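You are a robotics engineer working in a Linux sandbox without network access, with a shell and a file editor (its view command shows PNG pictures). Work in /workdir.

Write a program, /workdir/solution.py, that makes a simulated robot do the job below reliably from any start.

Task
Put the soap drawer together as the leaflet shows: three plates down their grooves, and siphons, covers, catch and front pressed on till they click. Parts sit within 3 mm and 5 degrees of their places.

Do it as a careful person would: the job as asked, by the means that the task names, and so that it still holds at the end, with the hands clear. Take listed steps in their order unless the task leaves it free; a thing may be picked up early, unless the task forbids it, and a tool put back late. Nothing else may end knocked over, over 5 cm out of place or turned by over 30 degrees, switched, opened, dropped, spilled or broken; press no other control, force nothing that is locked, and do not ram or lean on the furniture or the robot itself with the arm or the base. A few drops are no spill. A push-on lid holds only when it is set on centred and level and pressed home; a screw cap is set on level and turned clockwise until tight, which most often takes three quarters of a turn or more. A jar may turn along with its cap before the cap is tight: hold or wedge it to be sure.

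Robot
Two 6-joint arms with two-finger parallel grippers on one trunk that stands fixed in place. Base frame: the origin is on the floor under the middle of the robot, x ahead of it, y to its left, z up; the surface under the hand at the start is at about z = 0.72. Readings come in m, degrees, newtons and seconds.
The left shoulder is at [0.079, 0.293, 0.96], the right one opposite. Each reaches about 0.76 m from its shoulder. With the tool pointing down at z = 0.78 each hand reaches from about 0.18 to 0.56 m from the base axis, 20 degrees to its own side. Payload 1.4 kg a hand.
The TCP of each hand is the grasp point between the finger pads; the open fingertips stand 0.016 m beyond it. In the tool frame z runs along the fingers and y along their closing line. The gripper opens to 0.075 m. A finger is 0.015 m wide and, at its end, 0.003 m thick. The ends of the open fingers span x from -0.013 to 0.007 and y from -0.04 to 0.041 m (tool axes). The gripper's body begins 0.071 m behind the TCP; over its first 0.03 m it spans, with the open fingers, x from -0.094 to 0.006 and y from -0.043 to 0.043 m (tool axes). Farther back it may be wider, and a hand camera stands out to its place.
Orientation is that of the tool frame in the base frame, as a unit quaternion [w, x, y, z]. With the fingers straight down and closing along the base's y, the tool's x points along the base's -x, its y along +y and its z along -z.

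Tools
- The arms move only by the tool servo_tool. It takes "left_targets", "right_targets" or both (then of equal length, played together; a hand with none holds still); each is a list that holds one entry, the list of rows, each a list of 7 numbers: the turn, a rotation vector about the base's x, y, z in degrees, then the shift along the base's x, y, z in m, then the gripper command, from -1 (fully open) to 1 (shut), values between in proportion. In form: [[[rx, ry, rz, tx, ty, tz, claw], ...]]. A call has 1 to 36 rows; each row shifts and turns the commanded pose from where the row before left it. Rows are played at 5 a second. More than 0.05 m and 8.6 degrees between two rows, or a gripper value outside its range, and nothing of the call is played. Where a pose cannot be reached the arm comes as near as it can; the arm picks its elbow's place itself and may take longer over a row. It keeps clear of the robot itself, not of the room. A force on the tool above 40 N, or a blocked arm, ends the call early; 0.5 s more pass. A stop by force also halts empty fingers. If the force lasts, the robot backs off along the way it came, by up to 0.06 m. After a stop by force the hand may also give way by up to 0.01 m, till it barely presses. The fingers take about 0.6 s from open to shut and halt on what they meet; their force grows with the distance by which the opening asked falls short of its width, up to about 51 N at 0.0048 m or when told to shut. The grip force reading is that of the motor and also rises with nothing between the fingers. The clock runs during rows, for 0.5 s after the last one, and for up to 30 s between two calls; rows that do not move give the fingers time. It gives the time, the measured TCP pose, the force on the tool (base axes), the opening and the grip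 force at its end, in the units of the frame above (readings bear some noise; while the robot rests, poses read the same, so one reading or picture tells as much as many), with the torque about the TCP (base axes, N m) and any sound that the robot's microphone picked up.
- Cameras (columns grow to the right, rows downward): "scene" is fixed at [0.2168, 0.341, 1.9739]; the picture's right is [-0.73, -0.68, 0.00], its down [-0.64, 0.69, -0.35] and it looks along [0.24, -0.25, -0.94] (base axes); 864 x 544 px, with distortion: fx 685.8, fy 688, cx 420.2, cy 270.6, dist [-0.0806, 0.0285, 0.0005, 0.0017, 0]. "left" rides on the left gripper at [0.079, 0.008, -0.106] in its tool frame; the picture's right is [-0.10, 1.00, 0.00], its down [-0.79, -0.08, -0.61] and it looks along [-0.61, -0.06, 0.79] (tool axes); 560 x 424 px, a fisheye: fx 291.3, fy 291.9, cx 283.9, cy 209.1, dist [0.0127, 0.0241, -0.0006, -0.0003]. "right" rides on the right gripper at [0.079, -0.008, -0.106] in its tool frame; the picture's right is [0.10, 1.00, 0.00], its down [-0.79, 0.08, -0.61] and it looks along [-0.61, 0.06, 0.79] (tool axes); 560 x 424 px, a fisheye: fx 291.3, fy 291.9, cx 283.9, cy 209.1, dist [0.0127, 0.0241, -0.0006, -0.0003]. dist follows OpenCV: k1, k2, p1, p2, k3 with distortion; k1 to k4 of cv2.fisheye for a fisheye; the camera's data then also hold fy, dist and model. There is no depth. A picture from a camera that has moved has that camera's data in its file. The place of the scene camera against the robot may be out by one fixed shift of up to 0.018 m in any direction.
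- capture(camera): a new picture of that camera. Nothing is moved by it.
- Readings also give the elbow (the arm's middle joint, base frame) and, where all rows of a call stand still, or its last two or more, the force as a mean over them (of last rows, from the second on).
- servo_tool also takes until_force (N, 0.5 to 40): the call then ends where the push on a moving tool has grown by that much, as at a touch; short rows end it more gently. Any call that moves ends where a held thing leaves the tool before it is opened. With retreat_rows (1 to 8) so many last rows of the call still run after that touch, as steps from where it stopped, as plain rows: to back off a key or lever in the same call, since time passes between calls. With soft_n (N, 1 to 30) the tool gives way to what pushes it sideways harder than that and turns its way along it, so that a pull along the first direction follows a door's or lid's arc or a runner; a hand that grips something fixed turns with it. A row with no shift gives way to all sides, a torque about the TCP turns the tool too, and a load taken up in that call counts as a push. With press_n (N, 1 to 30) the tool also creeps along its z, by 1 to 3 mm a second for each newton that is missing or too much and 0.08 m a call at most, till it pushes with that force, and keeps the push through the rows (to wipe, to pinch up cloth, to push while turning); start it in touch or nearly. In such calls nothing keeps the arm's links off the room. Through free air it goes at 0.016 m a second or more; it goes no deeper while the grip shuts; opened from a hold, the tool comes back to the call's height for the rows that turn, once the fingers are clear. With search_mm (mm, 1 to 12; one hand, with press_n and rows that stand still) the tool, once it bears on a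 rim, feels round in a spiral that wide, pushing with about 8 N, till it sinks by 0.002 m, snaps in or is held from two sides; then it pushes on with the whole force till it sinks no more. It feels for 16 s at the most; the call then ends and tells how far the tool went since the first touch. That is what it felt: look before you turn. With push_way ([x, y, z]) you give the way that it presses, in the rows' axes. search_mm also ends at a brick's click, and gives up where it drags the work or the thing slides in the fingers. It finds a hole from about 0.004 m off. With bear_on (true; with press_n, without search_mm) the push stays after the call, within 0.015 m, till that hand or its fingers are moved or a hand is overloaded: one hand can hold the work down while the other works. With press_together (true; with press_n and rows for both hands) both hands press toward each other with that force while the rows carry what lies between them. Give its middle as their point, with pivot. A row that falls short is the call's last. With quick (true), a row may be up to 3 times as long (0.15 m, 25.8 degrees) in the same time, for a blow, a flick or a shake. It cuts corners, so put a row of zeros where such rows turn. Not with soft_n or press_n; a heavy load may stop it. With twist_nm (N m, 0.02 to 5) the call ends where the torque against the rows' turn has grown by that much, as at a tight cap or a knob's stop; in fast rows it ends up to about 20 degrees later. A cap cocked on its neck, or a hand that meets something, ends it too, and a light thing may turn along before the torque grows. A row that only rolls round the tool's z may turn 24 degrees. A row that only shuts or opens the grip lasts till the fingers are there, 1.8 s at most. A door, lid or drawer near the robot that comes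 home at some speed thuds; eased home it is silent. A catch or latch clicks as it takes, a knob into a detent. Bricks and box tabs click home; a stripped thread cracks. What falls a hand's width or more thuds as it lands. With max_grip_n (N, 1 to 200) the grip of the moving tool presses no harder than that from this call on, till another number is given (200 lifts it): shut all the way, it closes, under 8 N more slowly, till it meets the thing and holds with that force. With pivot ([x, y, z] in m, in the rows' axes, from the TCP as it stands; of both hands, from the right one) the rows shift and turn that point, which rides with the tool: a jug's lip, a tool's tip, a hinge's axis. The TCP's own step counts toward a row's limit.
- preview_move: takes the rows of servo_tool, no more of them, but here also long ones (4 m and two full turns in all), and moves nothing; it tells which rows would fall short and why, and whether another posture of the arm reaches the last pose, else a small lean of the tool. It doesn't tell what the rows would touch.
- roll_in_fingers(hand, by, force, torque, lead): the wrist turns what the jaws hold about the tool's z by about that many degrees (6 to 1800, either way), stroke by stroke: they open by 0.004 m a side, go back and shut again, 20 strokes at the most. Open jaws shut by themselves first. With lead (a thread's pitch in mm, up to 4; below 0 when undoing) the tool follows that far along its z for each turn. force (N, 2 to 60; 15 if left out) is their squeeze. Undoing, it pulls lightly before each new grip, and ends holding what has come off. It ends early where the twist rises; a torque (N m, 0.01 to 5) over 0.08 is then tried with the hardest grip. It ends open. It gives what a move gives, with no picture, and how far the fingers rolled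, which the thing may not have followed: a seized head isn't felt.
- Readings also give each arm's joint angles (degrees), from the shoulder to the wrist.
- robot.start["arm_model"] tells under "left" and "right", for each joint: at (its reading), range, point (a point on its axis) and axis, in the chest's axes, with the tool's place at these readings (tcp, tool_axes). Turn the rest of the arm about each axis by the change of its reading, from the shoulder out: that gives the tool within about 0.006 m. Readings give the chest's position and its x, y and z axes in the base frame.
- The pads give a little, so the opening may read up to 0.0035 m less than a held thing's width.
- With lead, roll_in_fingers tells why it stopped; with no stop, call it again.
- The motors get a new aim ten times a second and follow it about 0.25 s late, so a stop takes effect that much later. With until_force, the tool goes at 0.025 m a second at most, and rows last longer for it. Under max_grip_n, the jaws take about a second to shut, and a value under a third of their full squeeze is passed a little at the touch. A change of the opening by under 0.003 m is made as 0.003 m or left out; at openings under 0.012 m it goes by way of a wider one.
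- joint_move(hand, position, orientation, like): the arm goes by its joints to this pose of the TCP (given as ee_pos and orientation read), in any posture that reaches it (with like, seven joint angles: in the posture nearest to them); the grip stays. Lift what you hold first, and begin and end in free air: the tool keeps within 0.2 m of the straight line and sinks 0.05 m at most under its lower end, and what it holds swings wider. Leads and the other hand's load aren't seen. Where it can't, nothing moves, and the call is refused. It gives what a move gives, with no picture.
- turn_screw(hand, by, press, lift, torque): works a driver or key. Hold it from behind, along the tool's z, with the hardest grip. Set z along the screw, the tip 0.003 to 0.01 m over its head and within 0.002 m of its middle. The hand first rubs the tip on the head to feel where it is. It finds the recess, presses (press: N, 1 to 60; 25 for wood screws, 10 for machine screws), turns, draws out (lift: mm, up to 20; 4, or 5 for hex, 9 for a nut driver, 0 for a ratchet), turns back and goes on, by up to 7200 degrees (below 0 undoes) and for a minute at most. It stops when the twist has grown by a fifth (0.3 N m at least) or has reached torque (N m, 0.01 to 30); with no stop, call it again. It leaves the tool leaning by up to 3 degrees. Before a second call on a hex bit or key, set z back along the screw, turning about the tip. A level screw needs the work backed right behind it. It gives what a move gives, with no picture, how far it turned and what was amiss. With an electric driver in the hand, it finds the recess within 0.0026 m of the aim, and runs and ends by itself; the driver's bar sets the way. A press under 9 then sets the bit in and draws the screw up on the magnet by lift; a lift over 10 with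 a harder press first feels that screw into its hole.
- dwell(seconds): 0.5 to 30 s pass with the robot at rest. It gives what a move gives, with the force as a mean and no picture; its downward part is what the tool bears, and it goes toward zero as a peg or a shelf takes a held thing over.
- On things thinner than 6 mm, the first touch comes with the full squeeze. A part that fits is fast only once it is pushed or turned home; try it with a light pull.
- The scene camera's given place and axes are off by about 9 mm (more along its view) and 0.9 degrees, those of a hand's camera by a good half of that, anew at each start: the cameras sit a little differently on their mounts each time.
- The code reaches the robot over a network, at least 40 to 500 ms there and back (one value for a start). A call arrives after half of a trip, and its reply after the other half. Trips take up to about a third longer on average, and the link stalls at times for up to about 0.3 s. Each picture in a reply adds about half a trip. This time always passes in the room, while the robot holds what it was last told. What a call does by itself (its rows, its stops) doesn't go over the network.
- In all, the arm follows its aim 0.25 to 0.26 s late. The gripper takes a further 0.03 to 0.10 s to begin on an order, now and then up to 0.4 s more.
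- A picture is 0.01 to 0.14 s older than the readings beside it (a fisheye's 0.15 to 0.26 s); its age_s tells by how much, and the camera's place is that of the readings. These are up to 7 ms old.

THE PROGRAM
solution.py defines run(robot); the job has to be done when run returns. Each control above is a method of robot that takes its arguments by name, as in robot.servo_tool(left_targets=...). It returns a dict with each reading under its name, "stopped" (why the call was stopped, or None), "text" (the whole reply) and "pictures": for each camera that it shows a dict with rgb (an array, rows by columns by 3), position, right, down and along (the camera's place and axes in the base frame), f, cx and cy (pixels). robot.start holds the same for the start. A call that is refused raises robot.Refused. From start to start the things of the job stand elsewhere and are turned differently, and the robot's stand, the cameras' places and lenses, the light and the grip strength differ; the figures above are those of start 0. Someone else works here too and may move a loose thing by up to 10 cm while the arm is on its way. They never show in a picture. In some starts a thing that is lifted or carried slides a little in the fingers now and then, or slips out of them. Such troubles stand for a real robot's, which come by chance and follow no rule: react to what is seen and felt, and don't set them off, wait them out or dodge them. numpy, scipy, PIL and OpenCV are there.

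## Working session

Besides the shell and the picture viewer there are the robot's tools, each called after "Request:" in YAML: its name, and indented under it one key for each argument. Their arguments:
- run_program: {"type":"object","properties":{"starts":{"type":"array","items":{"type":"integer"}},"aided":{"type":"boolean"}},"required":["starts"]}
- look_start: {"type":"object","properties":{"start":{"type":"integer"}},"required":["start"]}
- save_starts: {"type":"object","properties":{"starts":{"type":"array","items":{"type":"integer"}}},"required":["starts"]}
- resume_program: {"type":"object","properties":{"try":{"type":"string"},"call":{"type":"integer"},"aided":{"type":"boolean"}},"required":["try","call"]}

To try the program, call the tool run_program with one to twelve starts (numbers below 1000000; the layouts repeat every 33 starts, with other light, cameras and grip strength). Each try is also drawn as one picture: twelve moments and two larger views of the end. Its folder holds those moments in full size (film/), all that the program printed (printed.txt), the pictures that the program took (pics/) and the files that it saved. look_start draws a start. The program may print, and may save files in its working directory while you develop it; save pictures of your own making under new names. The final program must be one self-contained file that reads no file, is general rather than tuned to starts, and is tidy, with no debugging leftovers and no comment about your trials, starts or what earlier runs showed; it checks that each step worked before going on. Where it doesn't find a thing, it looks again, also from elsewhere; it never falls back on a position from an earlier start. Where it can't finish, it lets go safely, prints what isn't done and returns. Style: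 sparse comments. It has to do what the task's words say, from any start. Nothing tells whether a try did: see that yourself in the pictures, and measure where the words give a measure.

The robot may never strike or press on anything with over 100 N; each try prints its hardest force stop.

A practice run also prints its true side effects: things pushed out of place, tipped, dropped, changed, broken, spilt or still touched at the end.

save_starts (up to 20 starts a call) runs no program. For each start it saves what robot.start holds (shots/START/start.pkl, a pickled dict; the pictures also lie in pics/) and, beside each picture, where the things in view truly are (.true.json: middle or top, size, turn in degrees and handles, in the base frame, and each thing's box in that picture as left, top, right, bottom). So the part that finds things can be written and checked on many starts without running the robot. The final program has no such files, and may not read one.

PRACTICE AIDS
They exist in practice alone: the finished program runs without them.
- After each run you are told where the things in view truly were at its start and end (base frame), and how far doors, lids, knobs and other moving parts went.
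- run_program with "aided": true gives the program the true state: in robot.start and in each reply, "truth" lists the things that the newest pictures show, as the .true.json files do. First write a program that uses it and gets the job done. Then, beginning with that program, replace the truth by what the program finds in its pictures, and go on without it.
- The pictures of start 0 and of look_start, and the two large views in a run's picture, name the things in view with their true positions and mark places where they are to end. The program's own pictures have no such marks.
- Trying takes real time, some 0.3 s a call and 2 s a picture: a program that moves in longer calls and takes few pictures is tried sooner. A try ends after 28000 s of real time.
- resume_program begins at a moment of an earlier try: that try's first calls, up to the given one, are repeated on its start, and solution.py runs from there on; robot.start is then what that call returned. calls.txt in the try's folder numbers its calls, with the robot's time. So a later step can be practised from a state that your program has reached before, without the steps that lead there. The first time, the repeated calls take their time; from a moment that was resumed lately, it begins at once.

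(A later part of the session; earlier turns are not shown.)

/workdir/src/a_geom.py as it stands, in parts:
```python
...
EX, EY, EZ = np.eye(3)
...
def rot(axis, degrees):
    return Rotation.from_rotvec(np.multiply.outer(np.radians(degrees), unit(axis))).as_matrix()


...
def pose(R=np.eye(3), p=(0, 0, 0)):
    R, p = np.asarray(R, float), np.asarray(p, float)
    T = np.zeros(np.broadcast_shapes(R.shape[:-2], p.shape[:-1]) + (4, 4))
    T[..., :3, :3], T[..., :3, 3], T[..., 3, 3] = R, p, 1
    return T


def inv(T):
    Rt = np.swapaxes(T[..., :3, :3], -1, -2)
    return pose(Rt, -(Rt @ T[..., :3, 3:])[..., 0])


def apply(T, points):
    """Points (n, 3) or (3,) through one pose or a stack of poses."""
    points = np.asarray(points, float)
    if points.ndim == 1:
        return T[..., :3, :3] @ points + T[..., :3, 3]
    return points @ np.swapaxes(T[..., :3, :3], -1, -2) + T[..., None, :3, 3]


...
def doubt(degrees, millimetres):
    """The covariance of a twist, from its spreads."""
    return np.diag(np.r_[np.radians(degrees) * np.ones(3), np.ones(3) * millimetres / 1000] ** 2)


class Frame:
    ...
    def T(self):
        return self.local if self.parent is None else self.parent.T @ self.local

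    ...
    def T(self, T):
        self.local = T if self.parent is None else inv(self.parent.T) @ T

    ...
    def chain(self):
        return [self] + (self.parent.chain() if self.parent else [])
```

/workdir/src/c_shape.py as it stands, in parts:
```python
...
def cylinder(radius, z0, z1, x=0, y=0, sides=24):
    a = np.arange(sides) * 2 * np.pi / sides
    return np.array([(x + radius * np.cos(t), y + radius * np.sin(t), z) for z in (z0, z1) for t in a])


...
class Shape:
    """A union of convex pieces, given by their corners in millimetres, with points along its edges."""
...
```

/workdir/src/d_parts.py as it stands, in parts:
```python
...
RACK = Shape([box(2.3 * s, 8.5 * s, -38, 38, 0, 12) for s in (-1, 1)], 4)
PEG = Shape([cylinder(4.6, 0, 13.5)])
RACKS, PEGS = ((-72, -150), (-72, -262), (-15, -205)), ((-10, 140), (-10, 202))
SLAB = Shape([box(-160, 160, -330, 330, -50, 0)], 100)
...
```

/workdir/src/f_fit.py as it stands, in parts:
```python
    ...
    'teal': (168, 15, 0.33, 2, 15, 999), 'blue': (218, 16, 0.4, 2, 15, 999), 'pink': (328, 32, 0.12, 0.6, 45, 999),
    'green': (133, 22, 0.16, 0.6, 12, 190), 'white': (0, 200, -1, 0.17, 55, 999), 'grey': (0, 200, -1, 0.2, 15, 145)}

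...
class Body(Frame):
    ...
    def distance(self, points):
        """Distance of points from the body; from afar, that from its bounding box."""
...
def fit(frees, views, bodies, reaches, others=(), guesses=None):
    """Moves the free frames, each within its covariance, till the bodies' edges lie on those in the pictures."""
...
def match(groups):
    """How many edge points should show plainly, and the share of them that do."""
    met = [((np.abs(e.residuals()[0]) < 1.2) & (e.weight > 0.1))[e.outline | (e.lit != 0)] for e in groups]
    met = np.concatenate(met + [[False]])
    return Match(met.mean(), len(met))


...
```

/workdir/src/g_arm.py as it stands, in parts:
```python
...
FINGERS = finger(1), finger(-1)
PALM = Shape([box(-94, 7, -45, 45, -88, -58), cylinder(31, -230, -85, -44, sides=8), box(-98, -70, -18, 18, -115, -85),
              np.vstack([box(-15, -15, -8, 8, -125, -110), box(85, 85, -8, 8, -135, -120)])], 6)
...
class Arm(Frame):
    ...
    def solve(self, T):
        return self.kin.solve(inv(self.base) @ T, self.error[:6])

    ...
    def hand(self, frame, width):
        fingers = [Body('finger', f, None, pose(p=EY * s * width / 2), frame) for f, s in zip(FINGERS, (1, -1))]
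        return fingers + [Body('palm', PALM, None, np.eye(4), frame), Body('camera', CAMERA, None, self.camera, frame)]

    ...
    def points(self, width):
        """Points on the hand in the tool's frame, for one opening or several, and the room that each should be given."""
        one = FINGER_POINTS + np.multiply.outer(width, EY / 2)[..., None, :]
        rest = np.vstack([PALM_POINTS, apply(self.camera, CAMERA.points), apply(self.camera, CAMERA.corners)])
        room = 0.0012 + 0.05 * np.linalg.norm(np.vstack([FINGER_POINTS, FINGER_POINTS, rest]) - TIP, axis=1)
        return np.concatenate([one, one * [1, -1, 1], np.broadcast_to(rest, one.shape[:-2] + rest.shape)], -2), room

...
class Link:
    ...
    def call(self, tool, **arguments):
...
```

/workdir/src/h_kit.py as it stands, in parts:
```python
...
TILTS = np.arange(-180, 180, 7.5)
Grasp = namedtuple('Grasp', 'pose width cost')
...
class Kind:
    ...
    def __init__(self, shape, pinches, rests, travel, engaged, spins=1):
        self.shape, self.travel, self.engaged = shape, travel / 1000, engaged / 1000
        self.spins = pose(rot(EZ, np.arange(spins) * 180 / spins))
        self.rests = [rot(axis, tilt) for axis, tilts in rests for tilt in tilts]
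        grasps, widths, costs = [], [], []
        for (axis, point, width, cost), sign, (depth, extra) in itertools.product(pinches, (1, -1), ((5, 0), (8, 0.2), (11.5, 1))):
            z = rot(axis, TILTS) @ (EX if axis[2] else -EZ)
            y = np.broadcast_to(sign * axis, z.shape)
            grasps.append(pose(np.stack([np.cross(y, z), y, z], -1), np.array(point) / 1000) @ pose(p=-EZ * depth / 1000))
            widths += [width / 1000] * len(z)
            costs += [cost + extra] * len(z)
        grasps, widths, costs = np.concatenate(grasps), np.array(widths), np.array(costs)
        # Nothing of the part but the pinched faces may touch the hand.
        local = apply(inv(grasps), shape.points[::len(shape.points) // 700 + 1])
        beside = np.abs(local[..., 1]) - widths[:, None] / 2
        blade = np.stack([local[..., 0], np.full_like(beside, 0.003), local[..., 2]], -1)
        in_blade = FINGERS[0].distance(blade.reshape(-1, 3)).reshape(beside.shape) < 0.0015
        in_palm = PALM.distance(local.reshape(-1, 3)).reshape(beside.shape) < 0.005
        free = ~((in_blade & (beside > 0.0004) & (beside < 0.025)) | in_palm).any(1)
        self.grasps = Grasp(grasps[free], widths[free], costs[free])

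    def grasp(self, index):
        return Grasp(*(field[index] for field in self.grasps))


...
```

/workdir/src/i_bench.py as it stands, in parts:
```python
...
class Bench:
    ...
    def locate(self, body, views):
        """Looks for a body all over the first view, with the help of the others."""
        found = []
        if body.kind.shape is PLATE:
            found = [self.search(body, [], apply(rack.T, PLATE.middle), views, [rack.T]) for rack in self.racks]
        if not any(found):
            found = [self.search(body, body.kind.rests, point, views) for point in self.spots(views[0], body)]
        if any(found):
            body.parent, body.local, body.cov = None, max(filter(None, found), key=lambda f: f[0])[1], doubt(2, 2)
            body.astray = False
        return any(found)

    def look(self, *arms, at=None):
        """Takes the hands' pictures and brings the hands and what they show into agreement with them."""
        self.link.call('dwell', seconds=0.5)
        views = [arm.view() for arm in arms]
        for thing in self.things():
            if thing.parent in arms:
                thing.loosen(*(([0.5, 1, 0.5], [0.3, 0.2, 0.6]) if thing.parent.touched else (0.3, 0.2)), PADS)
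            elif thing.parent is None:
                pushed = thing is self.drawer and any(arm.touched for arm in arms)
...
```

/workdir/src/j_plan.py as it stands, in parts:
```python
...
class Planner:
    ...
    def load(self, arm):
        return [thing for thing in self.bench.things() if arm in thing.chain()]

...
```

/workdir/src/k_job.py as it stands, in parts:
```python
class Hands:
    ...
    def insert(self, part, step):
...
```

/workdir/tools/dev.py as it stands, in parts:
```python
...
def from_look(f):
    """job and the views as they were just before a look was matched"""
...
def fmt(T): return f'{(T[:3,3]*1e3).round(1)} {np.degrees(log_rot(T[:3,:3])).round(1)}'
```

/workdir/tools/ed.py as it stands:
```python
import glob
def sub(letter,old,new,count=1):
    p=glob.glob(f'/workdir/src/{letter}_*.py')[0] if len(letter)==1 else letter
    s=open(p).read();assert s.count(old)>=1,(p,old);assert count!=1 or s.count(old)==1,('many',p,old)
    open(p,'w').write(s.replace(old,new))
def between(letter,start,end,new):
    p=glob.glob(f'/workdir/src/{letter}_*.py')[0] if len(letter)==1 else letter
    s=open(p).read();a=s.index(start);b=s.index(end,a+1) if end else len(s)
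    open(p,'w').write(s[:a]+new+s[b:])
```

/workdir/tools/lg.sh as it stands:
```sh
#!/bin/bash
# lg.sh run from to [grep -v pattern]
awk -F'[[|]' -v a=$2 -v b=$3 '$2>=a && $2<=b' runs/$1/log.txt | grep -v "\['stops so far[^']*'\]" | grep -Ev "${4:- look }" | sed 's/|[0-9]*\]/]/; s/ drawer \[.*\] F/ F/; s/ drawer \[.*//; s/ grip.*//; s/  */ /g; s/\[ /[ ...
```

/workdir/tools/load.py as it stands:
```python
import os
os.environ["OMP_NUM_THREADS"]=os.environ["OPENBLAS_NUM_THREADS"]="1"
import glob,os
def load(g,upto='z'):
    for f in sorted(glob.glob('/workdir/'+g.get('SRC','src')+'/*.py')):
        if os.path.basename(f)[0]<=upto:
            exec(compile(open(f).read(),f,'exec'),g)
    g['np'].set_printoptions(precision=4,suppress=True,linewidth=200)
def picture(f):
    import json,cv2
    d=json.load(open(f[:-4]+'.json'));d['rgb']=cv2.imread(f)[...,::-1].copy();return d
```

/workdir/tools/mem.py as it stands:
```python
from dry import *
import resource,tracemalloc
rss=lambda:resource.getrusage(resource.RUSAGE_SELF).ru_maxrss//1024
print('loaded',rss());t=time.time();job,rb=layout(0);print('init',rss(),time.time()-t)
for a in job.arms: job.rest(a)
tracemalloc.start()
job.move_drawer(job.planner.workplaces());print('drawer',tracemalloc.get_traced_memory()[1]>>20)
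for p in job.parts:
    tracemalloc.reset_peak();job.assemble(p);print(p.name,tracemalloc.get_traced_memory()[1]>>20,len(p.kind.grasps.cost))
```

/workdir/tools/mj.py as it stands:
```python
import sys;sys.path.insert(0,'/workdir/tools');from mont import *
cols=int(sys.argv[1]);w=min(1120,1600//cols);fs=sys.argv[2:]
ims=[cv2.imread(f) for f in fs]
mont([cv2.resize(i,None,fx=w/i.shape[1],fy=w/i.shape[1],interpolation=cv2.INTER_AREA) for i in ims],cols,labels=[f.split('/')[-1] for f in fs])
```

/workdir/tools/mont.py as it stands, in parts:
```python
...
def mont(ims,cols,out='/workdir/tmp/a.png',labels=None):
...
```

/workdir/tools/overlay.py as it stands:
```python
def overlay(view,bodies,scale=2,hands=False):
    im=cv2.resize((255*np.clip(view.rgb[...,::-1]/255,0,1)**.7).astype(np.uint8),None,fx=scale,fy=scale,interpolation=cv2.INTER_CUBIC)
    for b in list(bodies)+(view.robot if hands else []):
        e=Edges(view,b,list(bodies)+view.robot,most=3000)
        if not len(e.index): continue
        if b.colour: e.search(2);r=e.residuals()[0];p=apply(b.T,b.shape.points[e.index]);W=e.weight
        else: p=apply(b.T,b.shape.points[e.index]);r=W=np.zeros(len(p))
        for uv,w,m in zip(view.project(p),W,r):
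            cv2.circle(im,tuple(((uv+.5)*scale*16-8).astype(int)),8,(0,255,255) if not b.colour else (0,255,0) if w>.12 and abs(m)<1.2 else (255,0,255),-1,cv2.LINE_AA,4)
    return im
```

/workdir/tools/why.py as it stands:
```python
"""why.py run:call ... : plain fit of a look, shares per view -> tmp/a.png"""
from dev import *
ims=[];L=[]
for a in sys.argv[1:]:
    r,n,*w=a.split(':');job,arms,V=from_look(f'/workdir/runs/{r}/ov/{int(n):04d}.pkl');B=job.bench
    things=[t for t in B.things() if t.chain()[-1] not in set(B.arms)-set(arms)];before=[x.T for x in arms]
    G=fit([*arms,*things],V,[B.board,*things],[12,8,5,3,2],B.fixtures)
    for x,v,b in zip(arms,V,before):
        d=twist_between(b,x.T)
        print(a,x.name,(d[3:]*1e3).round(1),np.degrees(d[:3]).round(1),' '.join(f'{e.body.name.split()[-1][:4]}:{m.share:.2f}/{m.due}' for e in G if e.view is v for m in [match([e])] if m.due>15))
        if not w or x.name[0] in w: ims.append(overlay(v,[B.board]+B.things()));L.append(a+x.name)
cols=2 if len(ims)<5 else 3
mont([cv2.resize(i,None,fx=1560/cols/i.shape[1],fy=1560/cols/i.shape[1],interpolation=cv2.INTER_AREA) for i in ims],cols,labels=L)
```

```bash
cd /workdir; grep -E "^\[(20[0-9]|21[0-9]|22[01])\|.*(offset|push)" runs/013_start5/log.txt | sed 's/  */ /g'; cd runs/013_start5/ov; python3 ../../../tools/mj.py 2 0211_right.jpg 0215_right.jpg 0221_right.jpg 0221_left.jpg
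```

```text
[203|443] offset [-0.1 -0.3 49. ] [-0.1 0.1 0.5] drawer [311.7 -0.1 719.9] [-0. -0.1 91.9] F[-0.8 -0.7 -0.6] grip [ 9.8 -0.2 60.7] [ 0.4 -168.9 -0.5]
[207|451] offset [ 0.5 -0.6 38.8] [ 0.2 -0.2 0.1] drawer [311.8 -0.4 719.9] [-0. -0.1 91.8] F[-0.2 -0.1 0.8] grip [ 9.7 -0.2 60.7] [ 0.2 -169.2 -0.3]
[211|458] offset [ 0.1 0.2 27.8] [ 0.5 -0.4 0.2] drawer [311.8 -0.5 719.9] [-0. -0.1 91.8] F[0.4 0. 0.9] grip [ 9.6 0. 60.7] [ 0.1 -169.4 0.2]
[215|469] offset [0.4 0.9 2.7] [ 1. -0.6 -0.4] drawer [312.3 -0.1 719.9] [-0. -0.1 92. ] F[1.8 0.9 3.2] grip [ 9.2 0.2 61.3] [ 0.1 -169.4 0.7]
[221|480] offset [0.4 0.2 2.9] [ 0.5 -0.5 -0.4] drawer [311.9 -0.2 719.9] [-0. -0.1 91.9]
```

View /workdir/tmp/a.png

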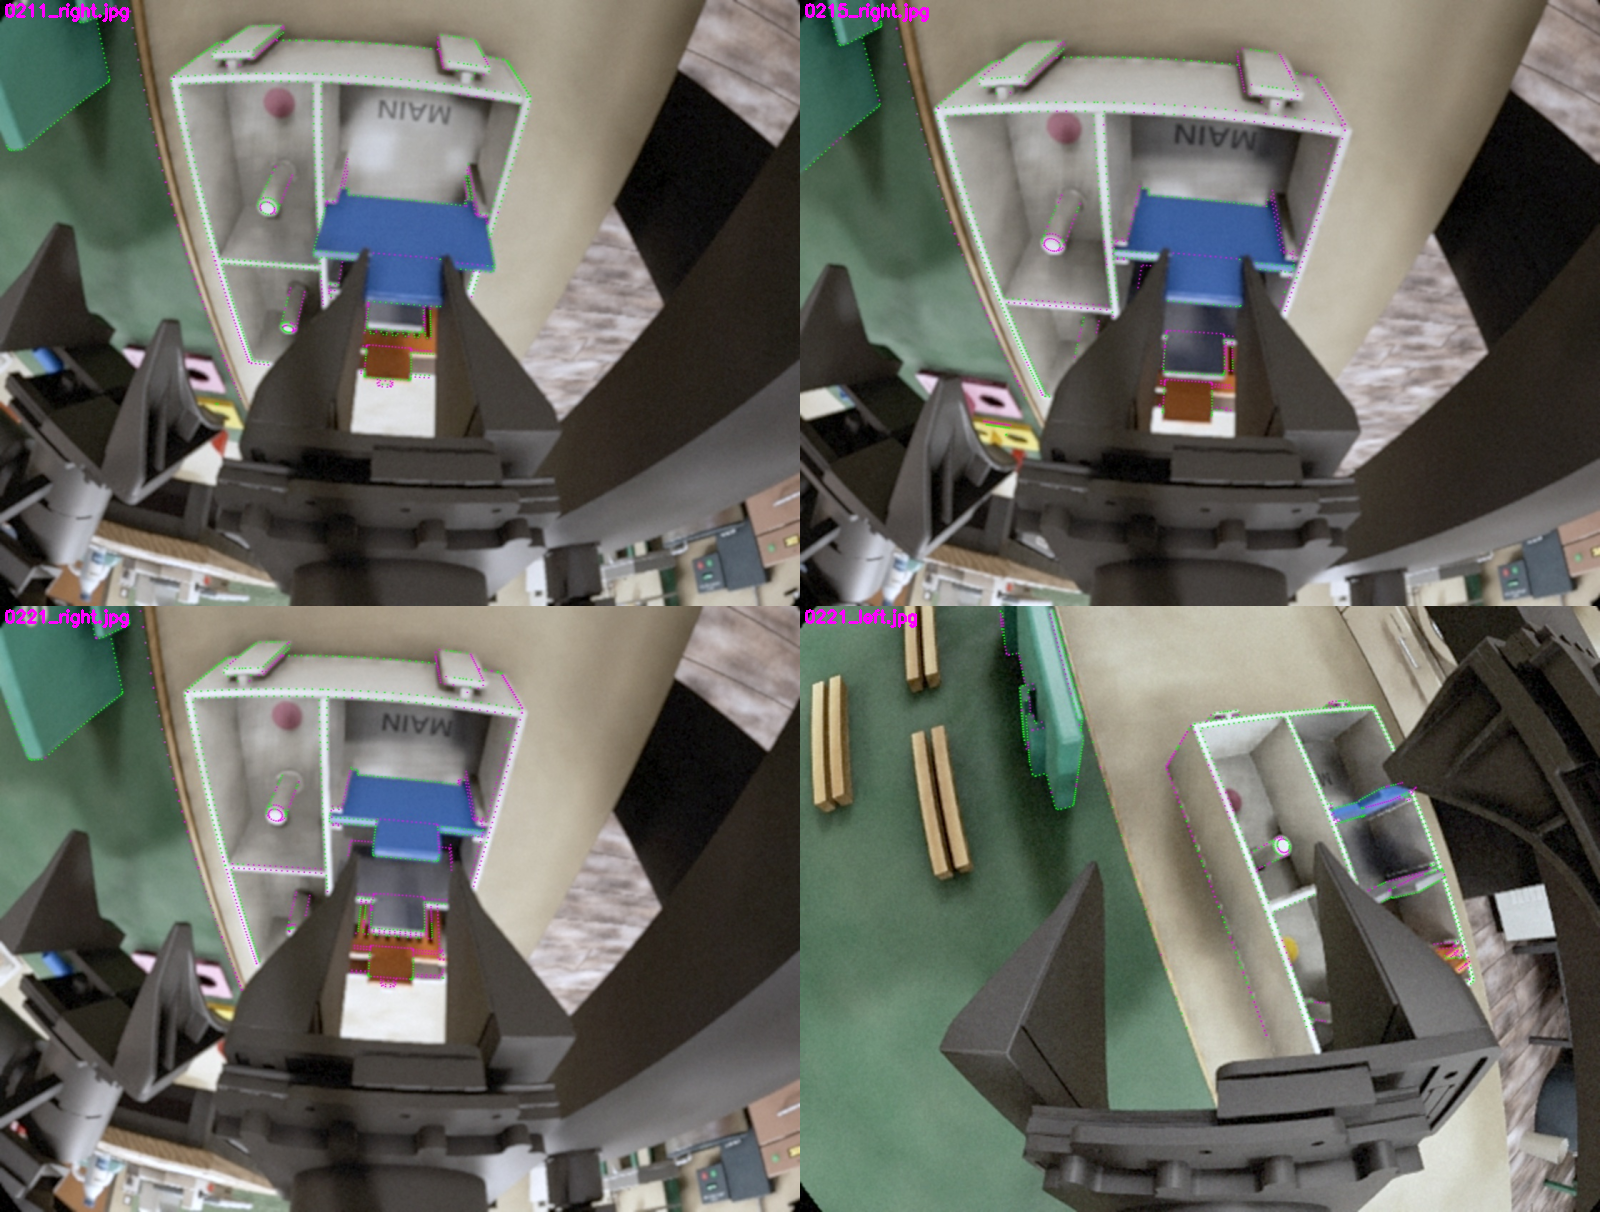

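```bash
cd /workdir; grep "locate drawer" runs/013_start{1,2,4,9}/log.txt | cut -c10-;  W=170 tools/lg.sh 013_start1 228 240 '> rest|> find|set_op'; echo; W=200 tools/lg.sh 013_start2 447 470 '> rest|> find'; echo; W=150 tools/lg.sh 013_start9 595 706 '> rest|> find|set_op| look |push|refit drawer'
```

```text
start1/log.txt:[17|24] locate drawer [539.9 -35.  727.8] [0.  0.3 0.1]
start1/log.txt:[237|404] locate drawer False
start1/log.txt:[243|419] locate drawer [313.7  -2.  720.1] [ 0.2 -0.  91.8]
start1/log.txt:[312|547] locate drawer [313.8  -2.1 720. ] [ 0.2  0.1 91.9]
start1/log.txt:[402|717] locate drawer [313.7  -2.1 720. ] [ 0.2  0.1 91.9]
start2/log.txt:[17|23] locate drawer [538.3  57.1 727.9] [ 0.   0.2 -0.1]
start2/log.txt:[472|893] locate drawer [302.   -2.3 720. ] [-0.   0.2 93. ]
start4/log.txt:[17|25] locate drawer [553.1 -10.4 727.8] [ 0.1  0.2 -0. ]
start4/log.txt:[369|734] locate drawer [900.3  31.1 720.1] [  0.    0.2 -28.2]
start4/log.txt:[370|737] locate drawer [898.9  25.8 720. ] [  0.    0.2 -27.2]
start4/log.txt:[371|740] locate drawer [898.9  26.7 720. ] [  0.1   0.2 -27.4]
start4/log.txt:[372|743] locate drawer [898.8  27.5 720. ] [  0.1   0.2 -27.6]
start4/log.txt:[373|746] locate drawer [899.   26.3 720. ] [  0.1   0.2 -27. ]
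start4/log.txt:[374|748] locate drawer [894.3  15.6 720. ] [ -0.1   0.1 -93.1]
start4/log.txt:[375|751] locate drawer [899.5  29.  720.1] [  0.    0.1 -27.5]
start9/log.txt:[17|29] locate drawer [586.7 -74.3 727.8] [-0.2  0.3  0.4]
start9/log.txt:[604|1340] locate drawer False
start9/log.txt:[609|1363] locate drawer False
start9/log.txt:[615|1387] locate drawer False
start9/log.txt:[615|1388] locate drawer False
start9/log.txt:[622|1423] locate drawer [336.1   3.1 738. ] [-1.4 12.1 87. ]
[232] look right moved [0.6 -1.8 0.6] [0.3 0.3 0.2] boar:0.80/127 draw:0.74/354 comb:0.59/92 divi:0.56/106 gate:0.86/135 siph:0.91/139 cove:0.41/132 cove:0.91/190 catc:0.
[235] look right moved [-1.6 2.2 -0.2] [-0.1 0.5 0.2] boar:0.63/191 draw:0.90/273 gate:0.95/119 siph:0.87/121 cove:0.95/65 catc:0.45/85 fron:0.98/87 0.3s
[235] TROUBLE the blue liquid gate has left its place
[235] > recover
[237] locate drawer False
[240] look left moved [1.1 0.5 0.2] [0. 0.2 -0.1] boar:0.56/146 draw:0.81/375 comb:0.66/196 divi:0.57/108 siph:0.86/64 cove:0.71/207 cove:0.68/355 fron:0.59/219 0.3s

[448] set_opening left 75.0 -> 75.1
[451] look left moved [-0.4 -3.5 1.6] [-0.1 0.1 -0.2] boar:0.77/148 cove:0.89/255 cove:0.66/301 catc:0.97/147 0.2s
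[454] look left moved [0.1 -0.7 0.5] [-0.4 0.1 0.] boar:0.97/80 draw:0.71/401 comb:0.55/96 divi:0.61/104 gate:0.80/75 siph:0.84/86 siph:0.89/66 cove:0.71/266 cove:0.79/268 catc:0.96/25 0.3s
[454] offset [223.1 -137.8 -33.7] [0.4 -0.6 -92.8]
[454] plan left w5 at[-1.5 1. 27.9] z[0.0, -0.12, -0.99] xz-0.12 room36 | left w5 at[-1.5 1. 27.9] z[0.13, 0.01, -0.99] xz-0.13 room53
[454] > pick yellow cover
[455] set_opening left 21.0 -> 21.1
[458] refit yellow cover 0.30 False
[458] look left moved [-0.7 -1.9 -1.] [-0.3 0.1 -0.] boar:0.99/76 draw:0.69/108 comb:0.54/56 cove:0.30/307 cove:0.95/131 catc:0.81/143 0.6s
[461] refit yellow cover 0.28 False
[461] look left moved [0.3 -0.5 0.5] [-0.1 -0. -0.1] boar:0.99/78 draw:0.75/111 comb:0.53/57 cove:0.28/305 cove:0.95/131 catc:0.83/143 0.6s
[464] refit yellow cover 0.33 False
[464] look left moved [-0.3 1.5 -0.2] [0.1 -0. 0.2] boar:0.97/71 draw:0.63/107 comb:0.62/60 cove:0.33/280 cove:0.89/85 catc:0.84/143 0.5s
[467] refit yellow cover 0.32 False
[467] look left moved [-0. 0.2 0.2] [0.1 -0. -0.] boar:0.99/68 draw:0.63/107 comb:0.52/60 cove:0.32/282 cove:0.95/81 catc:0.87/143 0.5s
[468] set_opening left 0.0 -> 0.0
[469] set_opening left 13.0 -> 13.0
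[469] TROUBLE the left hand has no hold on the yellow cover
[469] > recover

[597] plan right w18 at[-4.8 0.1 32.3] z[0.03, 0.18, -0.98] xz-0.18 room39
[597] > insert red catch
[603] TROUBLE the hands' pictures don't show what they should
[603] > recover
[604] locate drawer False
[607] TROUBLE the left hand has no clear way
[607] > recover
[609] locate drawer False
[615] locate drawer False
[615] locate drawer False
[622] locate
[623] plan left w15 at[0. 6.9 3.] z[0.31, -0.86, -0.4] xz0.85 room12 | right w19 at[-3.1 0. 27.4] z[0.5, 0.75, -0.43] xz-0.23 room56 | right w19 at[-3
[623] > hand_over red catch
[645] plan right w19 at[-3.1 0. 27.4] z[0.32, 0.83, -0.46] xz0.09 room46 | right w19 at[-3.1 0. 27.4] z[0.01, 0.38, -0.92] xz-0.38 room58
[645] > hand_over red catch
[672] plan right w18 at[-2.2 -0.4 27.5] z[-0.0, 0.38, -0.93] xz-0.38 room57
[672] > insert red catch
[678] offset [-1.9 -0.5 36.3] [0.2 0.3 -0.2] F[0.2 -0.3 1.]
[682] offset [-1.9 0. 17.5] [0.4 0.5 0.3] F[-1.4 -1.2 -0.3]
[686] offset [-1.6 -0.1 15.7] [0.3 0.1 0.5] F[1.5 2.3 -1.1]
[690] offset [-0.1 0.2 16.8] [0.3 -0.1 0.5] F[-0.4 -0.5 -0.7]
[694] offset [0.3 0.4 8.1] [0.2 -2.6 0.9] F[-1.7 -3.4 -0.1]
[698] offset [-0.6 -0. 0.5] [-0.1 0.2 0.4] F[-1.3 -3.2 1.9]
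[698] sink True
[698] > press right red catch
[700] servo_tool ['heard: snap']
[706] offset [0. 0.3 -2.2] [-0.4 -1. -0.2]
[706] assemble DONE red catch clicked True t=1280
[706] > inspect teal front
```

```bash
cd /workdir/runs; python3 ../tools/mj.py 3 013_start2/ov/0451_left.jpg 013_start2/ov/0454_left.jpg 013_start2/ov/0458_left.jpg 013_start2/ov/0467_left.jpg 013_start1/ov/0232_right.jpg 013_start1/ov/0235_right.jpg; cd ../tools; python3 - <<'E'
from dev import *
for n in (451,454,458):
    D=pickle.load(open(f'/workdir/runs/013_start2/ov/{n:04d}.pkl','rb'))
    print(fmt(D['things']['yellow cover'][0]),fmt(D['things']['pink cover'][0]),fmt(D['board']))
print(D['state']['truth'])
E
```

```text
[461.6 273.2 728.7] [0.6 0.  0.2] [461.7 186.1 728.3] [0.4 0.1 0.9] [563.9  51.5 728. ] [0. 0. 0.]
[461.3 273.4 728.7] [0.6 0.  0.1] [461.9 185.  728.3] [0.4 0.1 0.2] [563.9  51.5 728. ] [0. 0. 0.]
[461.5 273.5 728.4] [ 0.7 -0.1  0.2] [461.6 185.6 728.3] [0.4 0.1 0.3] [563.9  51.5 728. ] [0. 0. 0.]
[{'name': 'blue liquid gate', 'centre': [0.291, -0.039, 0.755], 'size': [0.07, 0.005, 0.064], 'yaw': 3.0, 'tilt': 0, 'foot_top_z': [0.723, 0.787]}, {'name': 'grey divider', 'centre': [0.289, 0.013, 0.755], 'size': [0.07, 0.005, 0.064], 'yaw': 3.0, 'tilt': 0, 'foot_top_z': [0.723, 0.787]}, {'name': 'orange lint comb', 'centre': [0.286, 0.065, 0.755], 'size': [0.07, 0.005, 0.064], 'yaw': 3.0, 'tilt': 0, 'foot_top_z': [0.723, 0.787]}, {'name': 'blue siphon cap', 'centre': [0.35, 0.065, 0.755], 'size': [0.026, 0.026, 0.057], 'yaw': 54.0, 'tilt': 0, 'foot_top_z': [0.727, 0.784]}, {'name': 'pink well cover', 'centre': [0.477, 0.185, 0.74], 'size': [0.055, 0.092, 0.025], 'yaw': -90.0, 'tilt': 0, 'foot_top_z': [0.728, 0.753]}, {'name': 'blue siphon cap', 'centre': [0.355, -0.028, 0.755], 'size':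 [0.026, 0.026, 0.057], 'yaw': 31.0, 'tilt': 0, 'foot_top_z': [0.727, 0.784]}, {'name': 'yellow well cover', 'centre': [0.518, 0.277, 0.74], 'size': [0.055, 0.092, 0.025], 'yaw': -89.0, 'tilt': 0, 'foot_top_z': [0.728, 0.753]}, {'name': 'red stop catch', 'centre': [0.47, 0.342, 0.743], 'size': [0.019, 0.015, 0.031], 'yaw': -90.0, 'tilt': 0, 'foot_top_z': [0.728, 0.759]}, {'name': 'teal drawer front', 'centre': [0.444, -0.155, 0.762], 'size': [0.152, 0.029, 0.068], 'yaw': -90.0, 'tilt': 0, 'foot_top_z': [0.728, 0.796]}, {'name': 'green work board', 'centre': [0.58, 0.05, 0.731], 'size': [0.66, 0.32, 0.022], 'yaw': -90.0, 'tilt': 0, 'foot_top_z': [0.72, 0.742]}, {'name': 'white soap drawer', 'centre': [0.317, 0.003, 0.745], 'size': [0.132, 0.217, 0.05], 'yaw': 3.0, 'tilt': 0, 'foot_top_z': [0.72, 0.77]}, {'name': 'yellow t-shirt', 'centre': [0.566, -0.432, 0.752], 'corners': [[0.683, -0.385, 0.728], [0.6, -0.333, 0.722], [0.466, -0.503, 0.724], [0.515, -0.533, 0.724]], 'top_z': 0.831, 'own_corners': [[0.57, -0.511, 0.721], [0.562, -0.439, 0.721], [0.664, -0.383, 0.721], [0.489, -0.487, 0.721]], 'lies_open': 0.2, 'neck': [0.588, -0.348, 0.725]}, {'name': 'soap drawer leaflet', 'centre': [0.858, 0.131, 0.853], 'size': [0.42, 0.193, 0.265], 'yaw': -90.0, 'tilt': 0, 'foot_top_z': [0.72, 0.985]}]
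```

View /workdir/tmp/a.png

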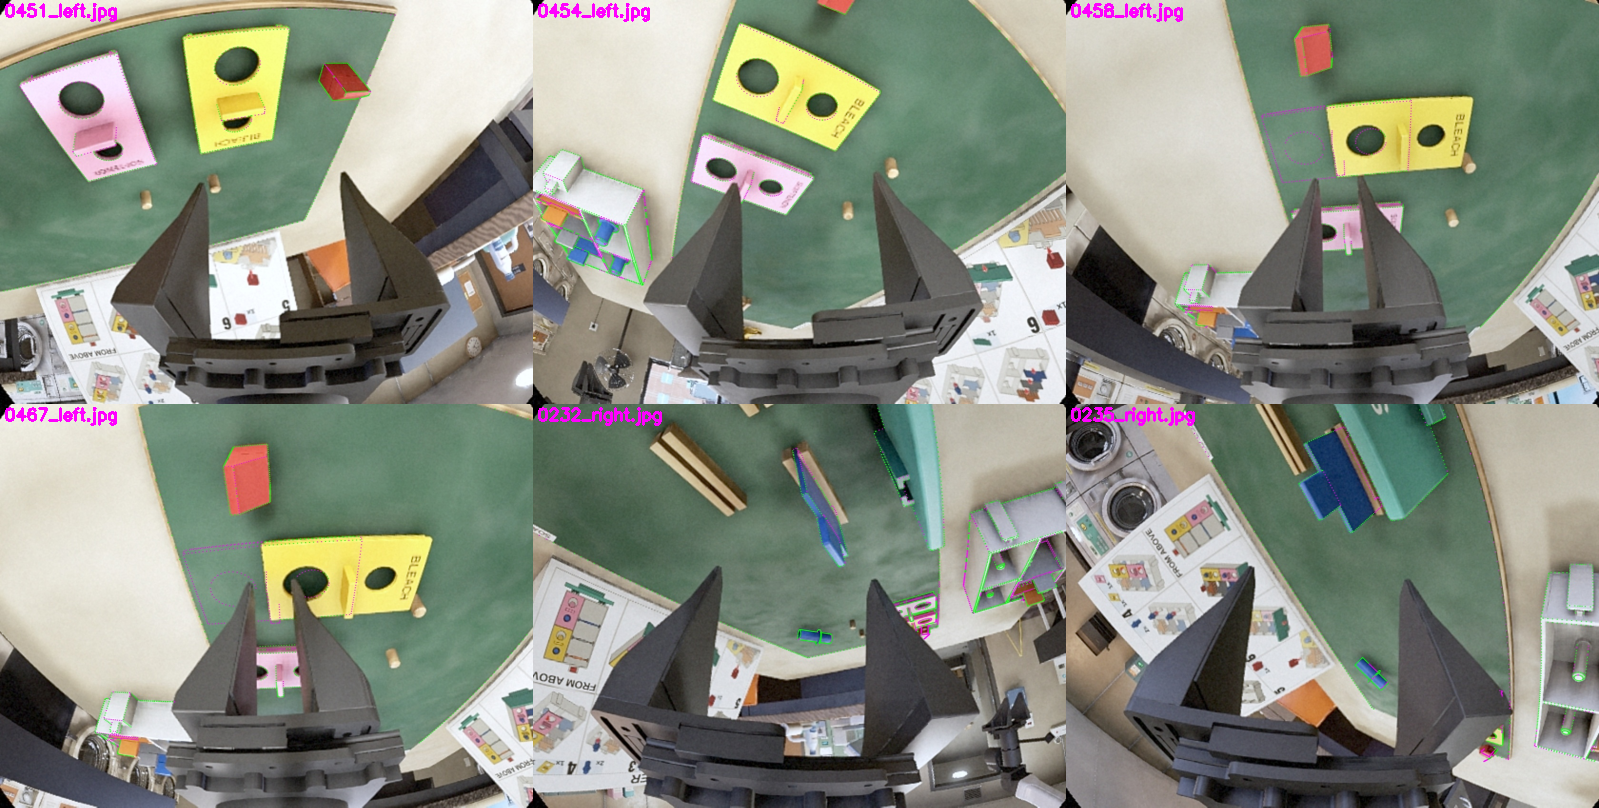

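```bash
cd /workdir
python3 - <<'E'
import sys;sys.path.insert(0,'tools')
from ed import *
between('h',"        grasps, widths, costs = [], [], []","    def grasp(self, index):",'''        found = []
        for (axis, point, width, cost), sign, (depth, extra) in itertools.product(pinches, (1, -1), ((5, 0), (8, 0.2), (11.5, 1))):
            z = rot(axis, TILTS) @ (EX if axis[2] else -EZ)
            y = np.broadcast_to(sign * axis, z.shape)
            grasps = pose(np.stack([np.cross(y, z), y, z], -1), np.array(point) / 1000) @ pose(p=-EZ * depth / 1000)
            found += [(T, width / 1000, cost + extra) for T in grasps[self.admits(grasps, width / 1000)]]
        self.grasps = Grasp(*map(np.array, zip(*found)))

    def admits(self, grasps, width):
        """In which grasps nothing of the part but the pinched faces touches the hand."""
        local = apply(inv(grasps), self.shape.points[::len(self.shape.points) // 700 + 1])
        beside = np.abs(local[..., 1]) - width / 2
        blade = local * [1, 0, 1] + EY * 0.003
        in_blade = FINGERS[0].distance(blade.reshape(-1, 3)).reshape(beside.shape) < 0.0015
        in_palm = PALM.distance(local.reshape(-1, 3)).reshape(beside.shape) < 0.005
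        return ~((in_blade & (beside > 0.0004) & (beside < 0.025)) | in_palm).any(1)

''')
sub('f',"'white': (0, 200, -1, 0.17, 55, 999), 'grey': (0, 200, -1, 0.2, 15, 145)}","'white': (0, 200, -1, 0.17, 55, 999), 'grey': (0, 200, -1, 0.2, 15, 145),\n    'wood': (34, 16, 0.22, 0.8, 20, 999)}")
E
sed -n 14,45p src/h_kit.py; cd tools; OMP_NUM_THREADS=1 python3 mem.py | head -3
cat >> dev.py <<'E'
_Kind=Kind;_kinds={}
def Kind(shape,*a,**k):
    if id(shape) not in _kinds: _kinds[id(shape)]=_Kind(shape,*a,**k)
    return _kinds[id(shape)]
def shares(G,v): return ' '.join(f'{e.body.name.split()[-1][:4]}:{m.share:.2f}/{m.due}' for e in G if e.view is v for m in [match([e])] if m.due>15)
def small(ims,cols,L): mont([cv2.resize(i,None,fx=1560/cols/i.shape[1],fy=1560/cols/i.shape[1],interpolation=cv2.INTER_AREA) for i in ims],cols,labels=L)
E
cat > wood.py <<'E'
from dev import *
rng=np.random.default_rng(0);fs=sorted(glob.glob('/workdir/runs/013_*/ov/*.pkl'));res={};sh={}
for f in rng.choice(fs,160,replace=False):
    job,arms,V=from_look(f);B=job.bench
    if any(np.trace(a.cov[:3,:3])>np.radians(2.5)**2 for a in arms): continue
    things=[t for t in B.things() if t.chain()[-1] not in set(B.arms)-set(arms)]
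    for x in B.fixtures: x.cov=doubt(.1,2)
    st=[x.local for x in B.fixtures]
    G=fit([*arms,*things,*B.fixtures],V,[B.board,*things,*B.fixtures],[12,8,5,3,2])
    m=match([e for e in G if e.body is B.board])
    if m.share<.6 or m.due<100: continue
    for k,x in enumerate(B.fixtures):
        m=match([e for e in G if e.body is x])
        if m.due>20:
            sh.setdefault(k,[]).append(m.share)
            W=np.linalg.inv(x.cov[3:,3:]+np.eye(3)*1e-6)-np.eye(3)/5e-6
            res.setdefault(k,[]).append((W,x.local[:3,3]-st[k][:3,3]))
for k in sorted(res): print(k,len(sh[k]),np.percentile(sh[k],[10,50,90]).round(2),(np.linalg.solve(sum(W for W,d in res[k]),sum(W@d for W,d in res[k]))*1e3).round(2))
E
OMP_NUM_THREADS=1 python3 wood.py
```

```text
    A pinch is an axis to close along, a point (mm), the width there (mm) and a cost.
    """

    def __init__(self, shape, pinches, rests, travel, engaged, spins=1):
        self.shape, self.travel, self.engaged = shape, travel / 1000, engaged / 1000
        self.spins = pose(rot(EZ, np.arange(spins) * 180 / spins))
        self.rests = [rot(axis, tilt) for axis, tilts in rests for tilt in tilts]
        found = []
        for (axis, point, width, cost), sign, (depth, extra) in itertools.product(pinches, (1, -1), ((5, 0), (8, 0.2), (11.5, 1))):
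            z = rot(axis, TILTS) @ (EX if axis[2] else -EZ)
            y = np.broadcast_to(sign * axis, z.shape)
            grasps = pose(np.stack([np.cross(y, z), y, z], -1), np.array(point) / 1000) @ pose(p=-EZ * depth / 1000)
            found += [(T, width / 1000, cost + extra) for T in grasps[self.admits(grasps, width / 1000)]]
        self.grasps = Grasp(*map(np.array, zip(*found)))

    def admits(self, grasps, width):
        """In which grasps nothing of the part but the pinched faces touches the hand."""
        local = apply(inv(grasps), self.shape.points[::len(self.shape.points) // 700 + 1])
        beside = np.abs(local[..., 1]) - width / 2
        blade = local * [1, 0, 1] + EY * 0.003
        in_blade = FINGERS[0].distance(blade.reshape(-1, 3)).reshape(beside.shape) < 0.0015
        in_palm = PALM.distance(local.reshape(-1, 3)).reshape(beside.shape) < 0.005
        return ~((in_blade & (beside > 0.0004) & (beside < 0.025)) | in_palm).any(1)

    def grasp(self, index):
        return Grasp(*(field[index] for field in self.grasps))


class Part(Body):
    def __init__(self, name, kind, colour, seat=(0, 0, 0), shape=None):
        super().__init__(name, shape or kind.shape, colour)
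        self.kind, self.seat = kind, pose(p=np.array(seat) / 1000)
loaded 102
init 111 0.8583171367645264
drawer 12
0 31 [0.7  0.88 0.91] [ 0.57 -0.06 -0.68]
1 28 [0.64 0.81 0.92] [ 0.4  -0.3  -1.05]
2 24 [0.53 0.82 0.95] [0.41 0.29 0.11]
3 18 [0.61 0.83 0.94] [0.9  0.34 0.6 ]
4 18 [0.54 0.85 0.92] [0.49 0.33 0.2 ]
```

```bash
cd /workdir; python3 - <<'E'
import sys;sys.path.insert(0,'tools')
from ed import *
sub('d',"PEG = Shape([cylinder(4.6, 0, 13.5)])\nRACKS, PEGS = ((-72, -150), (-72, -262), (-15, -205)), ((-10, 140), (-10, 202))","PEG = Shape([cylinder(4.6, 0, 12.8)])\nRACKS, PEGS = ((-71.5, -149.7), (-71.5, -261.7), (-14.5, -204.7)), ((-9.5, 140), (-9.5, 202))")
E
cd tools; cat > evalfit.py <<'E'
"""local minima in two-view looks at the drawer: drawer share per view for several schedules, and height error of the part against the truth"""
from dev import *
rng=np.random.default_rng(0);fs=[f for f in sorted(glob.glob('/workdir/runs/013_start[1245]/ov/*.pkl'))+sorted(glob.glob('/workdir/runs/013_start[69]/ov/0[012]*.pkl')) if len(glob.glob(f[:-4]+'_*.jpg'))==2]
fs=fs[int(sys.argv[1])::int(sys.argv[2])]+['/workdir/runs/013_start5/ov/0215.pkl'];R=[]
def zerr(job,D):
    p=[p for p in job.parts if p.name==D['at']][0];z=apply(p.T,p.shape.corners)[:,2].max()-job.drawer.T[2,3]+.72
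    return min([(z-t['foot_top_z'][1])*1e3 for t in D['state']['truth'] if p.name.split()[-1] in t['name']]+[99],key=abs)
for f in fs:
    job,arms,V=from_look(f);B=job.bench;D=pickle.load(open(f,'rb'))
    things=[t for t in B.things() if t.chain()[-1] not in set(B.arms)-set(arms)];fr=[*arms,*things];st=[(x.local,x.cov) for x in fr];row=[]
    for reaches in ([12,8,5,3,2],[6,4,3,2],[4,3,2]):
        for x,s in zip(fr,st): x.local,x.cov=s
        G=fit(fr,V,[B.board,*things,*B.fixtures],reaches)
        row.append([match([e for e in G if e.view is v and B.drawer in e.body.chain()]).share for v in V]+[match(G).share,zerr(job,D)])
    row=np.array(row);R.append(row)
    if np.ptp(row[:,:2],axis=0).max()>.07 or 1.5<np.abs(row[:,3]).max()<50: print(f[18:],row.round(2).tolist())
R=np.array(R);ok=np.abs(R[:,0,3])<50;print(len(R),R[:,:,:3].mean(0).round(3).tolist(),R[ok,:,3].mean(0).round(2),R[ok,:,3].std(0).round(2))
E
export OMP_NUM_THREADS=1; time (python3 evalfit.py 0 4 & python3 evalfit.py 1 4 >/tmp/o1; wait; cat /tmp/o1)
```

```text
start1/ov/0168.pkl [[0.61, 0.86, 0.77, 4.21], [0.83, 0.86, 0.81, 0.8], [0.83, 0.86, 0.81, 0.71]]
start1/ov/0200.pkl [[0.83, 0.88, 0.8, 1.01], [0.84, 0.88, 0.81, 1.12], [0.67, 0.87, 0.78, 2.33]]
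start1/ov/0216.pkl [[0.59, 0.86, 0.77, 3.19], [0.59, 0.86, 0.77, 3.3], [0.59, 0.86, 0.77, 3.32]]
start1/ov/0271.pkl [[0.85, 0.0, 0.77, 1.54], [0.85, 0.0, 0.77, 1.53], [0.85, 0.0, 0.77, 1.52]]
start1/ov/0289.pkl [[0.87, 0.0, 0.81, 1.86], [0.87, 0.0, 0.81, 1.88], [0.87, 0.0, 0.81, 1.92]]
start1/ov/0415.pkl [[0.97, 0.85, 0.8, -7.4], [0.97, 0.86, 0.8, -7.39], [0.97, 0.86, 0.8, -7.41]]
start2/ov/0111.pkl [[0.79, 0.81, 0.71, -2.12], [0.79, 0.81, 0.71, -2.12], [0.79, 0.81, 0.7, -2.12]]
start2/ov/0198.pkl [[0.58, 0.84, 0.76, 3.15], [0.58, 0.84, 0.77, 3.16], [0.58, 0.84, 0.76, 3.0]]
start2/ov/0372.pkl [[0.0, 0.87, 0.81, -9.84], [0.0, 0.87, 0.81, -9.85], [0.0, 0.87, 0.81, -9.85]]
start2/ov/0428.pkl [[0.81, 0.82, 0.8, 0.59], [0.82, 0.81, 0.81, 0.59], [0.82, 0.71, 0.66, 0.65]]
start2/ov/0496.pkl [[0.77, 0.82, 0.76, 0.49], [0.78, 0.81, 0.76, 0.49], [0.77, 0.54, 0.69, 0.88]]
start4/ov/0145.pkl [[0.58, 0.83, 0.75, 2.27], [0.55, 0.85, 0.75, 2.39], [0.56, 0.84, 0.75, 2.46]]
start4/ov/0318.pkl [[0.0, 0.68, 0.73, -7.53], [0.0, 0.68, 0.73, -7.52], [0.0, 0.67, 0.73, -7.51]]
start5/ov/0109.pkl [[0.78, 0.75, 0.77, -2.35], [0.77, 0.75, 0.77, -2.36], [0.79, 0.75, 0.78, -2.37]]
start6/ov/0155.pkl [[0.53, 0.88, 0.74, 2.96], [0.54, 0.88, 0.75, 3.07], [0.5, 0.88, 0.74, 2.7]]
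start6/ov/0263.pkl [[0.78, 0.95, 0.69, -9.05], [0.78, 0.95, 0.69, -9.05], [0.78, 0.95, 0.69, -9.06]]
start9/ov/0114.pkl [[0.81, 0.76, 0.74, -1.79], [0.81, 0.76, 0.74, -1.79], [0.81, 0.76, 0.74, -1.79]]
start9/ov/0245.pkl [[0.77, 0.49, 0.77, -8.58], [0.77, 0.49, 0.77, -8.58], [0.77, 0.47, 0.77, -8.58]]
start5/ov/0215.pkl [[0.58, 0.7, 0.71, 2.83], [0.82, 0.68, 0.77, 0.43], [0.82, 0.69, 0.77, 0.44]]
84 [[0.76, 0.671, 0.769], [0.766, 0.671, 0.77], [0.764, 0.666, 0.766]] [ 0.06 -0.01  0.02] [2.38 2.32 2.32]
start1/ov/0094.pkl [[0.93, 0.0, 0.77, -1.9], [0.93, 0.0, 0.77, -1.9], [0.93, 0.0, 0.77, -1.9]]
start1/ov/0156.pkl [[0.57, 0.86, 0.76, 3.94], [0.8, 0.86, 0.8, 0.18], [0.79, 0.86, 0.8, 0.11]]
start1/ov/0319.pkl [[0.86, 0.93, 0.81, 0.41], [0.85, 0.92, 0.8, 0.51], [0.69, 0.44, 0.62, 1.86]]
start1/ov/0419.pkl [[0.98, 0.84, 0.79, -7.91], [0.98, 0.85, 0.79, -7.94], [0.98, 0.85, 0.79, -7.95]]
start2/ov/0117.pkl [[0.85, 0.83, 0.75, -1.5], [0.83, 0.83, 0.75, 0.3], [0.83, 0.83, 0.74, 0.4]]
start2/ov/0170.pkl [[0.72, 0.86, 0.77, 1.67], [0.74, 0.86, 0.77, 1.64], [0.75, 0.87, 0.78, 1.65]]
start2/ov/0202.pkl [[0.64, 0.86, 0.78, 1.97], [0.63, 0.85, 0.78, 1.97], [0.63, 0.85, 0.78, 2.0]]
start2/ov/0376.pkl [[0.0, 0.88, 0.82, -9.77], [0.0, 0.88, 0.82, -9.76], [0.0, 0.88, 0.81, -9.78]]
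start4/ov/0086.pkl [[0.87, 0.91, 0.82, 0.38], [0.87, 0.91, 0.82, 0.39], [0.86, 0.8, 0.76, 0.23]]
start4/ov/0102.pkl [[0.78, 0.85, 0.81, -1.89], [0.78, 0.85, 0.81, -1.88], [0.78, 0.85, 0.81, -1.89]]
start4/ov/0149.pkl [[0.76, 0.89, 0.79, 2.39], [0.77, 0.89, 0.8, 2.44], [0.81, 0.89, 0.8, 2.05]]
start4/ov/0322.pkl [[0.0, 0.68, 0.72, -7.6], [0.0, 0.68, 0.72, -7.61], [0.0, 0.68, 0.72, -7.59]]
start5/ov/0215.pkl [[0.58, 0.7, 0.71, 2.83], [0.82, 0.68, 0.77, 0.43], [0.82, 0.69, 0.77, 0.44]]
start6/ov/0193.pkl [[0.79, 0.85, 0.76, 1.84], [0.79, 0.85, 0.73, 1.76], [0.79, 0.85, 0.71, 1.03]]
start6/ov/0267.pkl [[0.89, 0.95, 0.71, -9.34], [0.89, 0.95, 0.71, -9.35], [0.89, 0.95, 0.71, -9.36]]
start9/ov/0249.pkl [[0.75, 0.57, 0.77, -8.49], [0.75, 0.57, 0.77, -8.51], [0.75, 0.57, 0.77, -8.49]]
start5/ov/0215.pkl [[0.58, 0.7, 0.71, 2.83], [0.82, 0.68, 0.77, 0.43], [0.82, 0.69, 0.77, 0.44]]
84 [[0.762, 0.685, 0.77], [0.771, 0.684, 0.772], [0.769, 0.677, 0.769]] [-0.04 -0.1  -0.08] [2.34 2.26 2.25]
real	1m32.607s
user	2m59.750s
sys	0m1.247s
```

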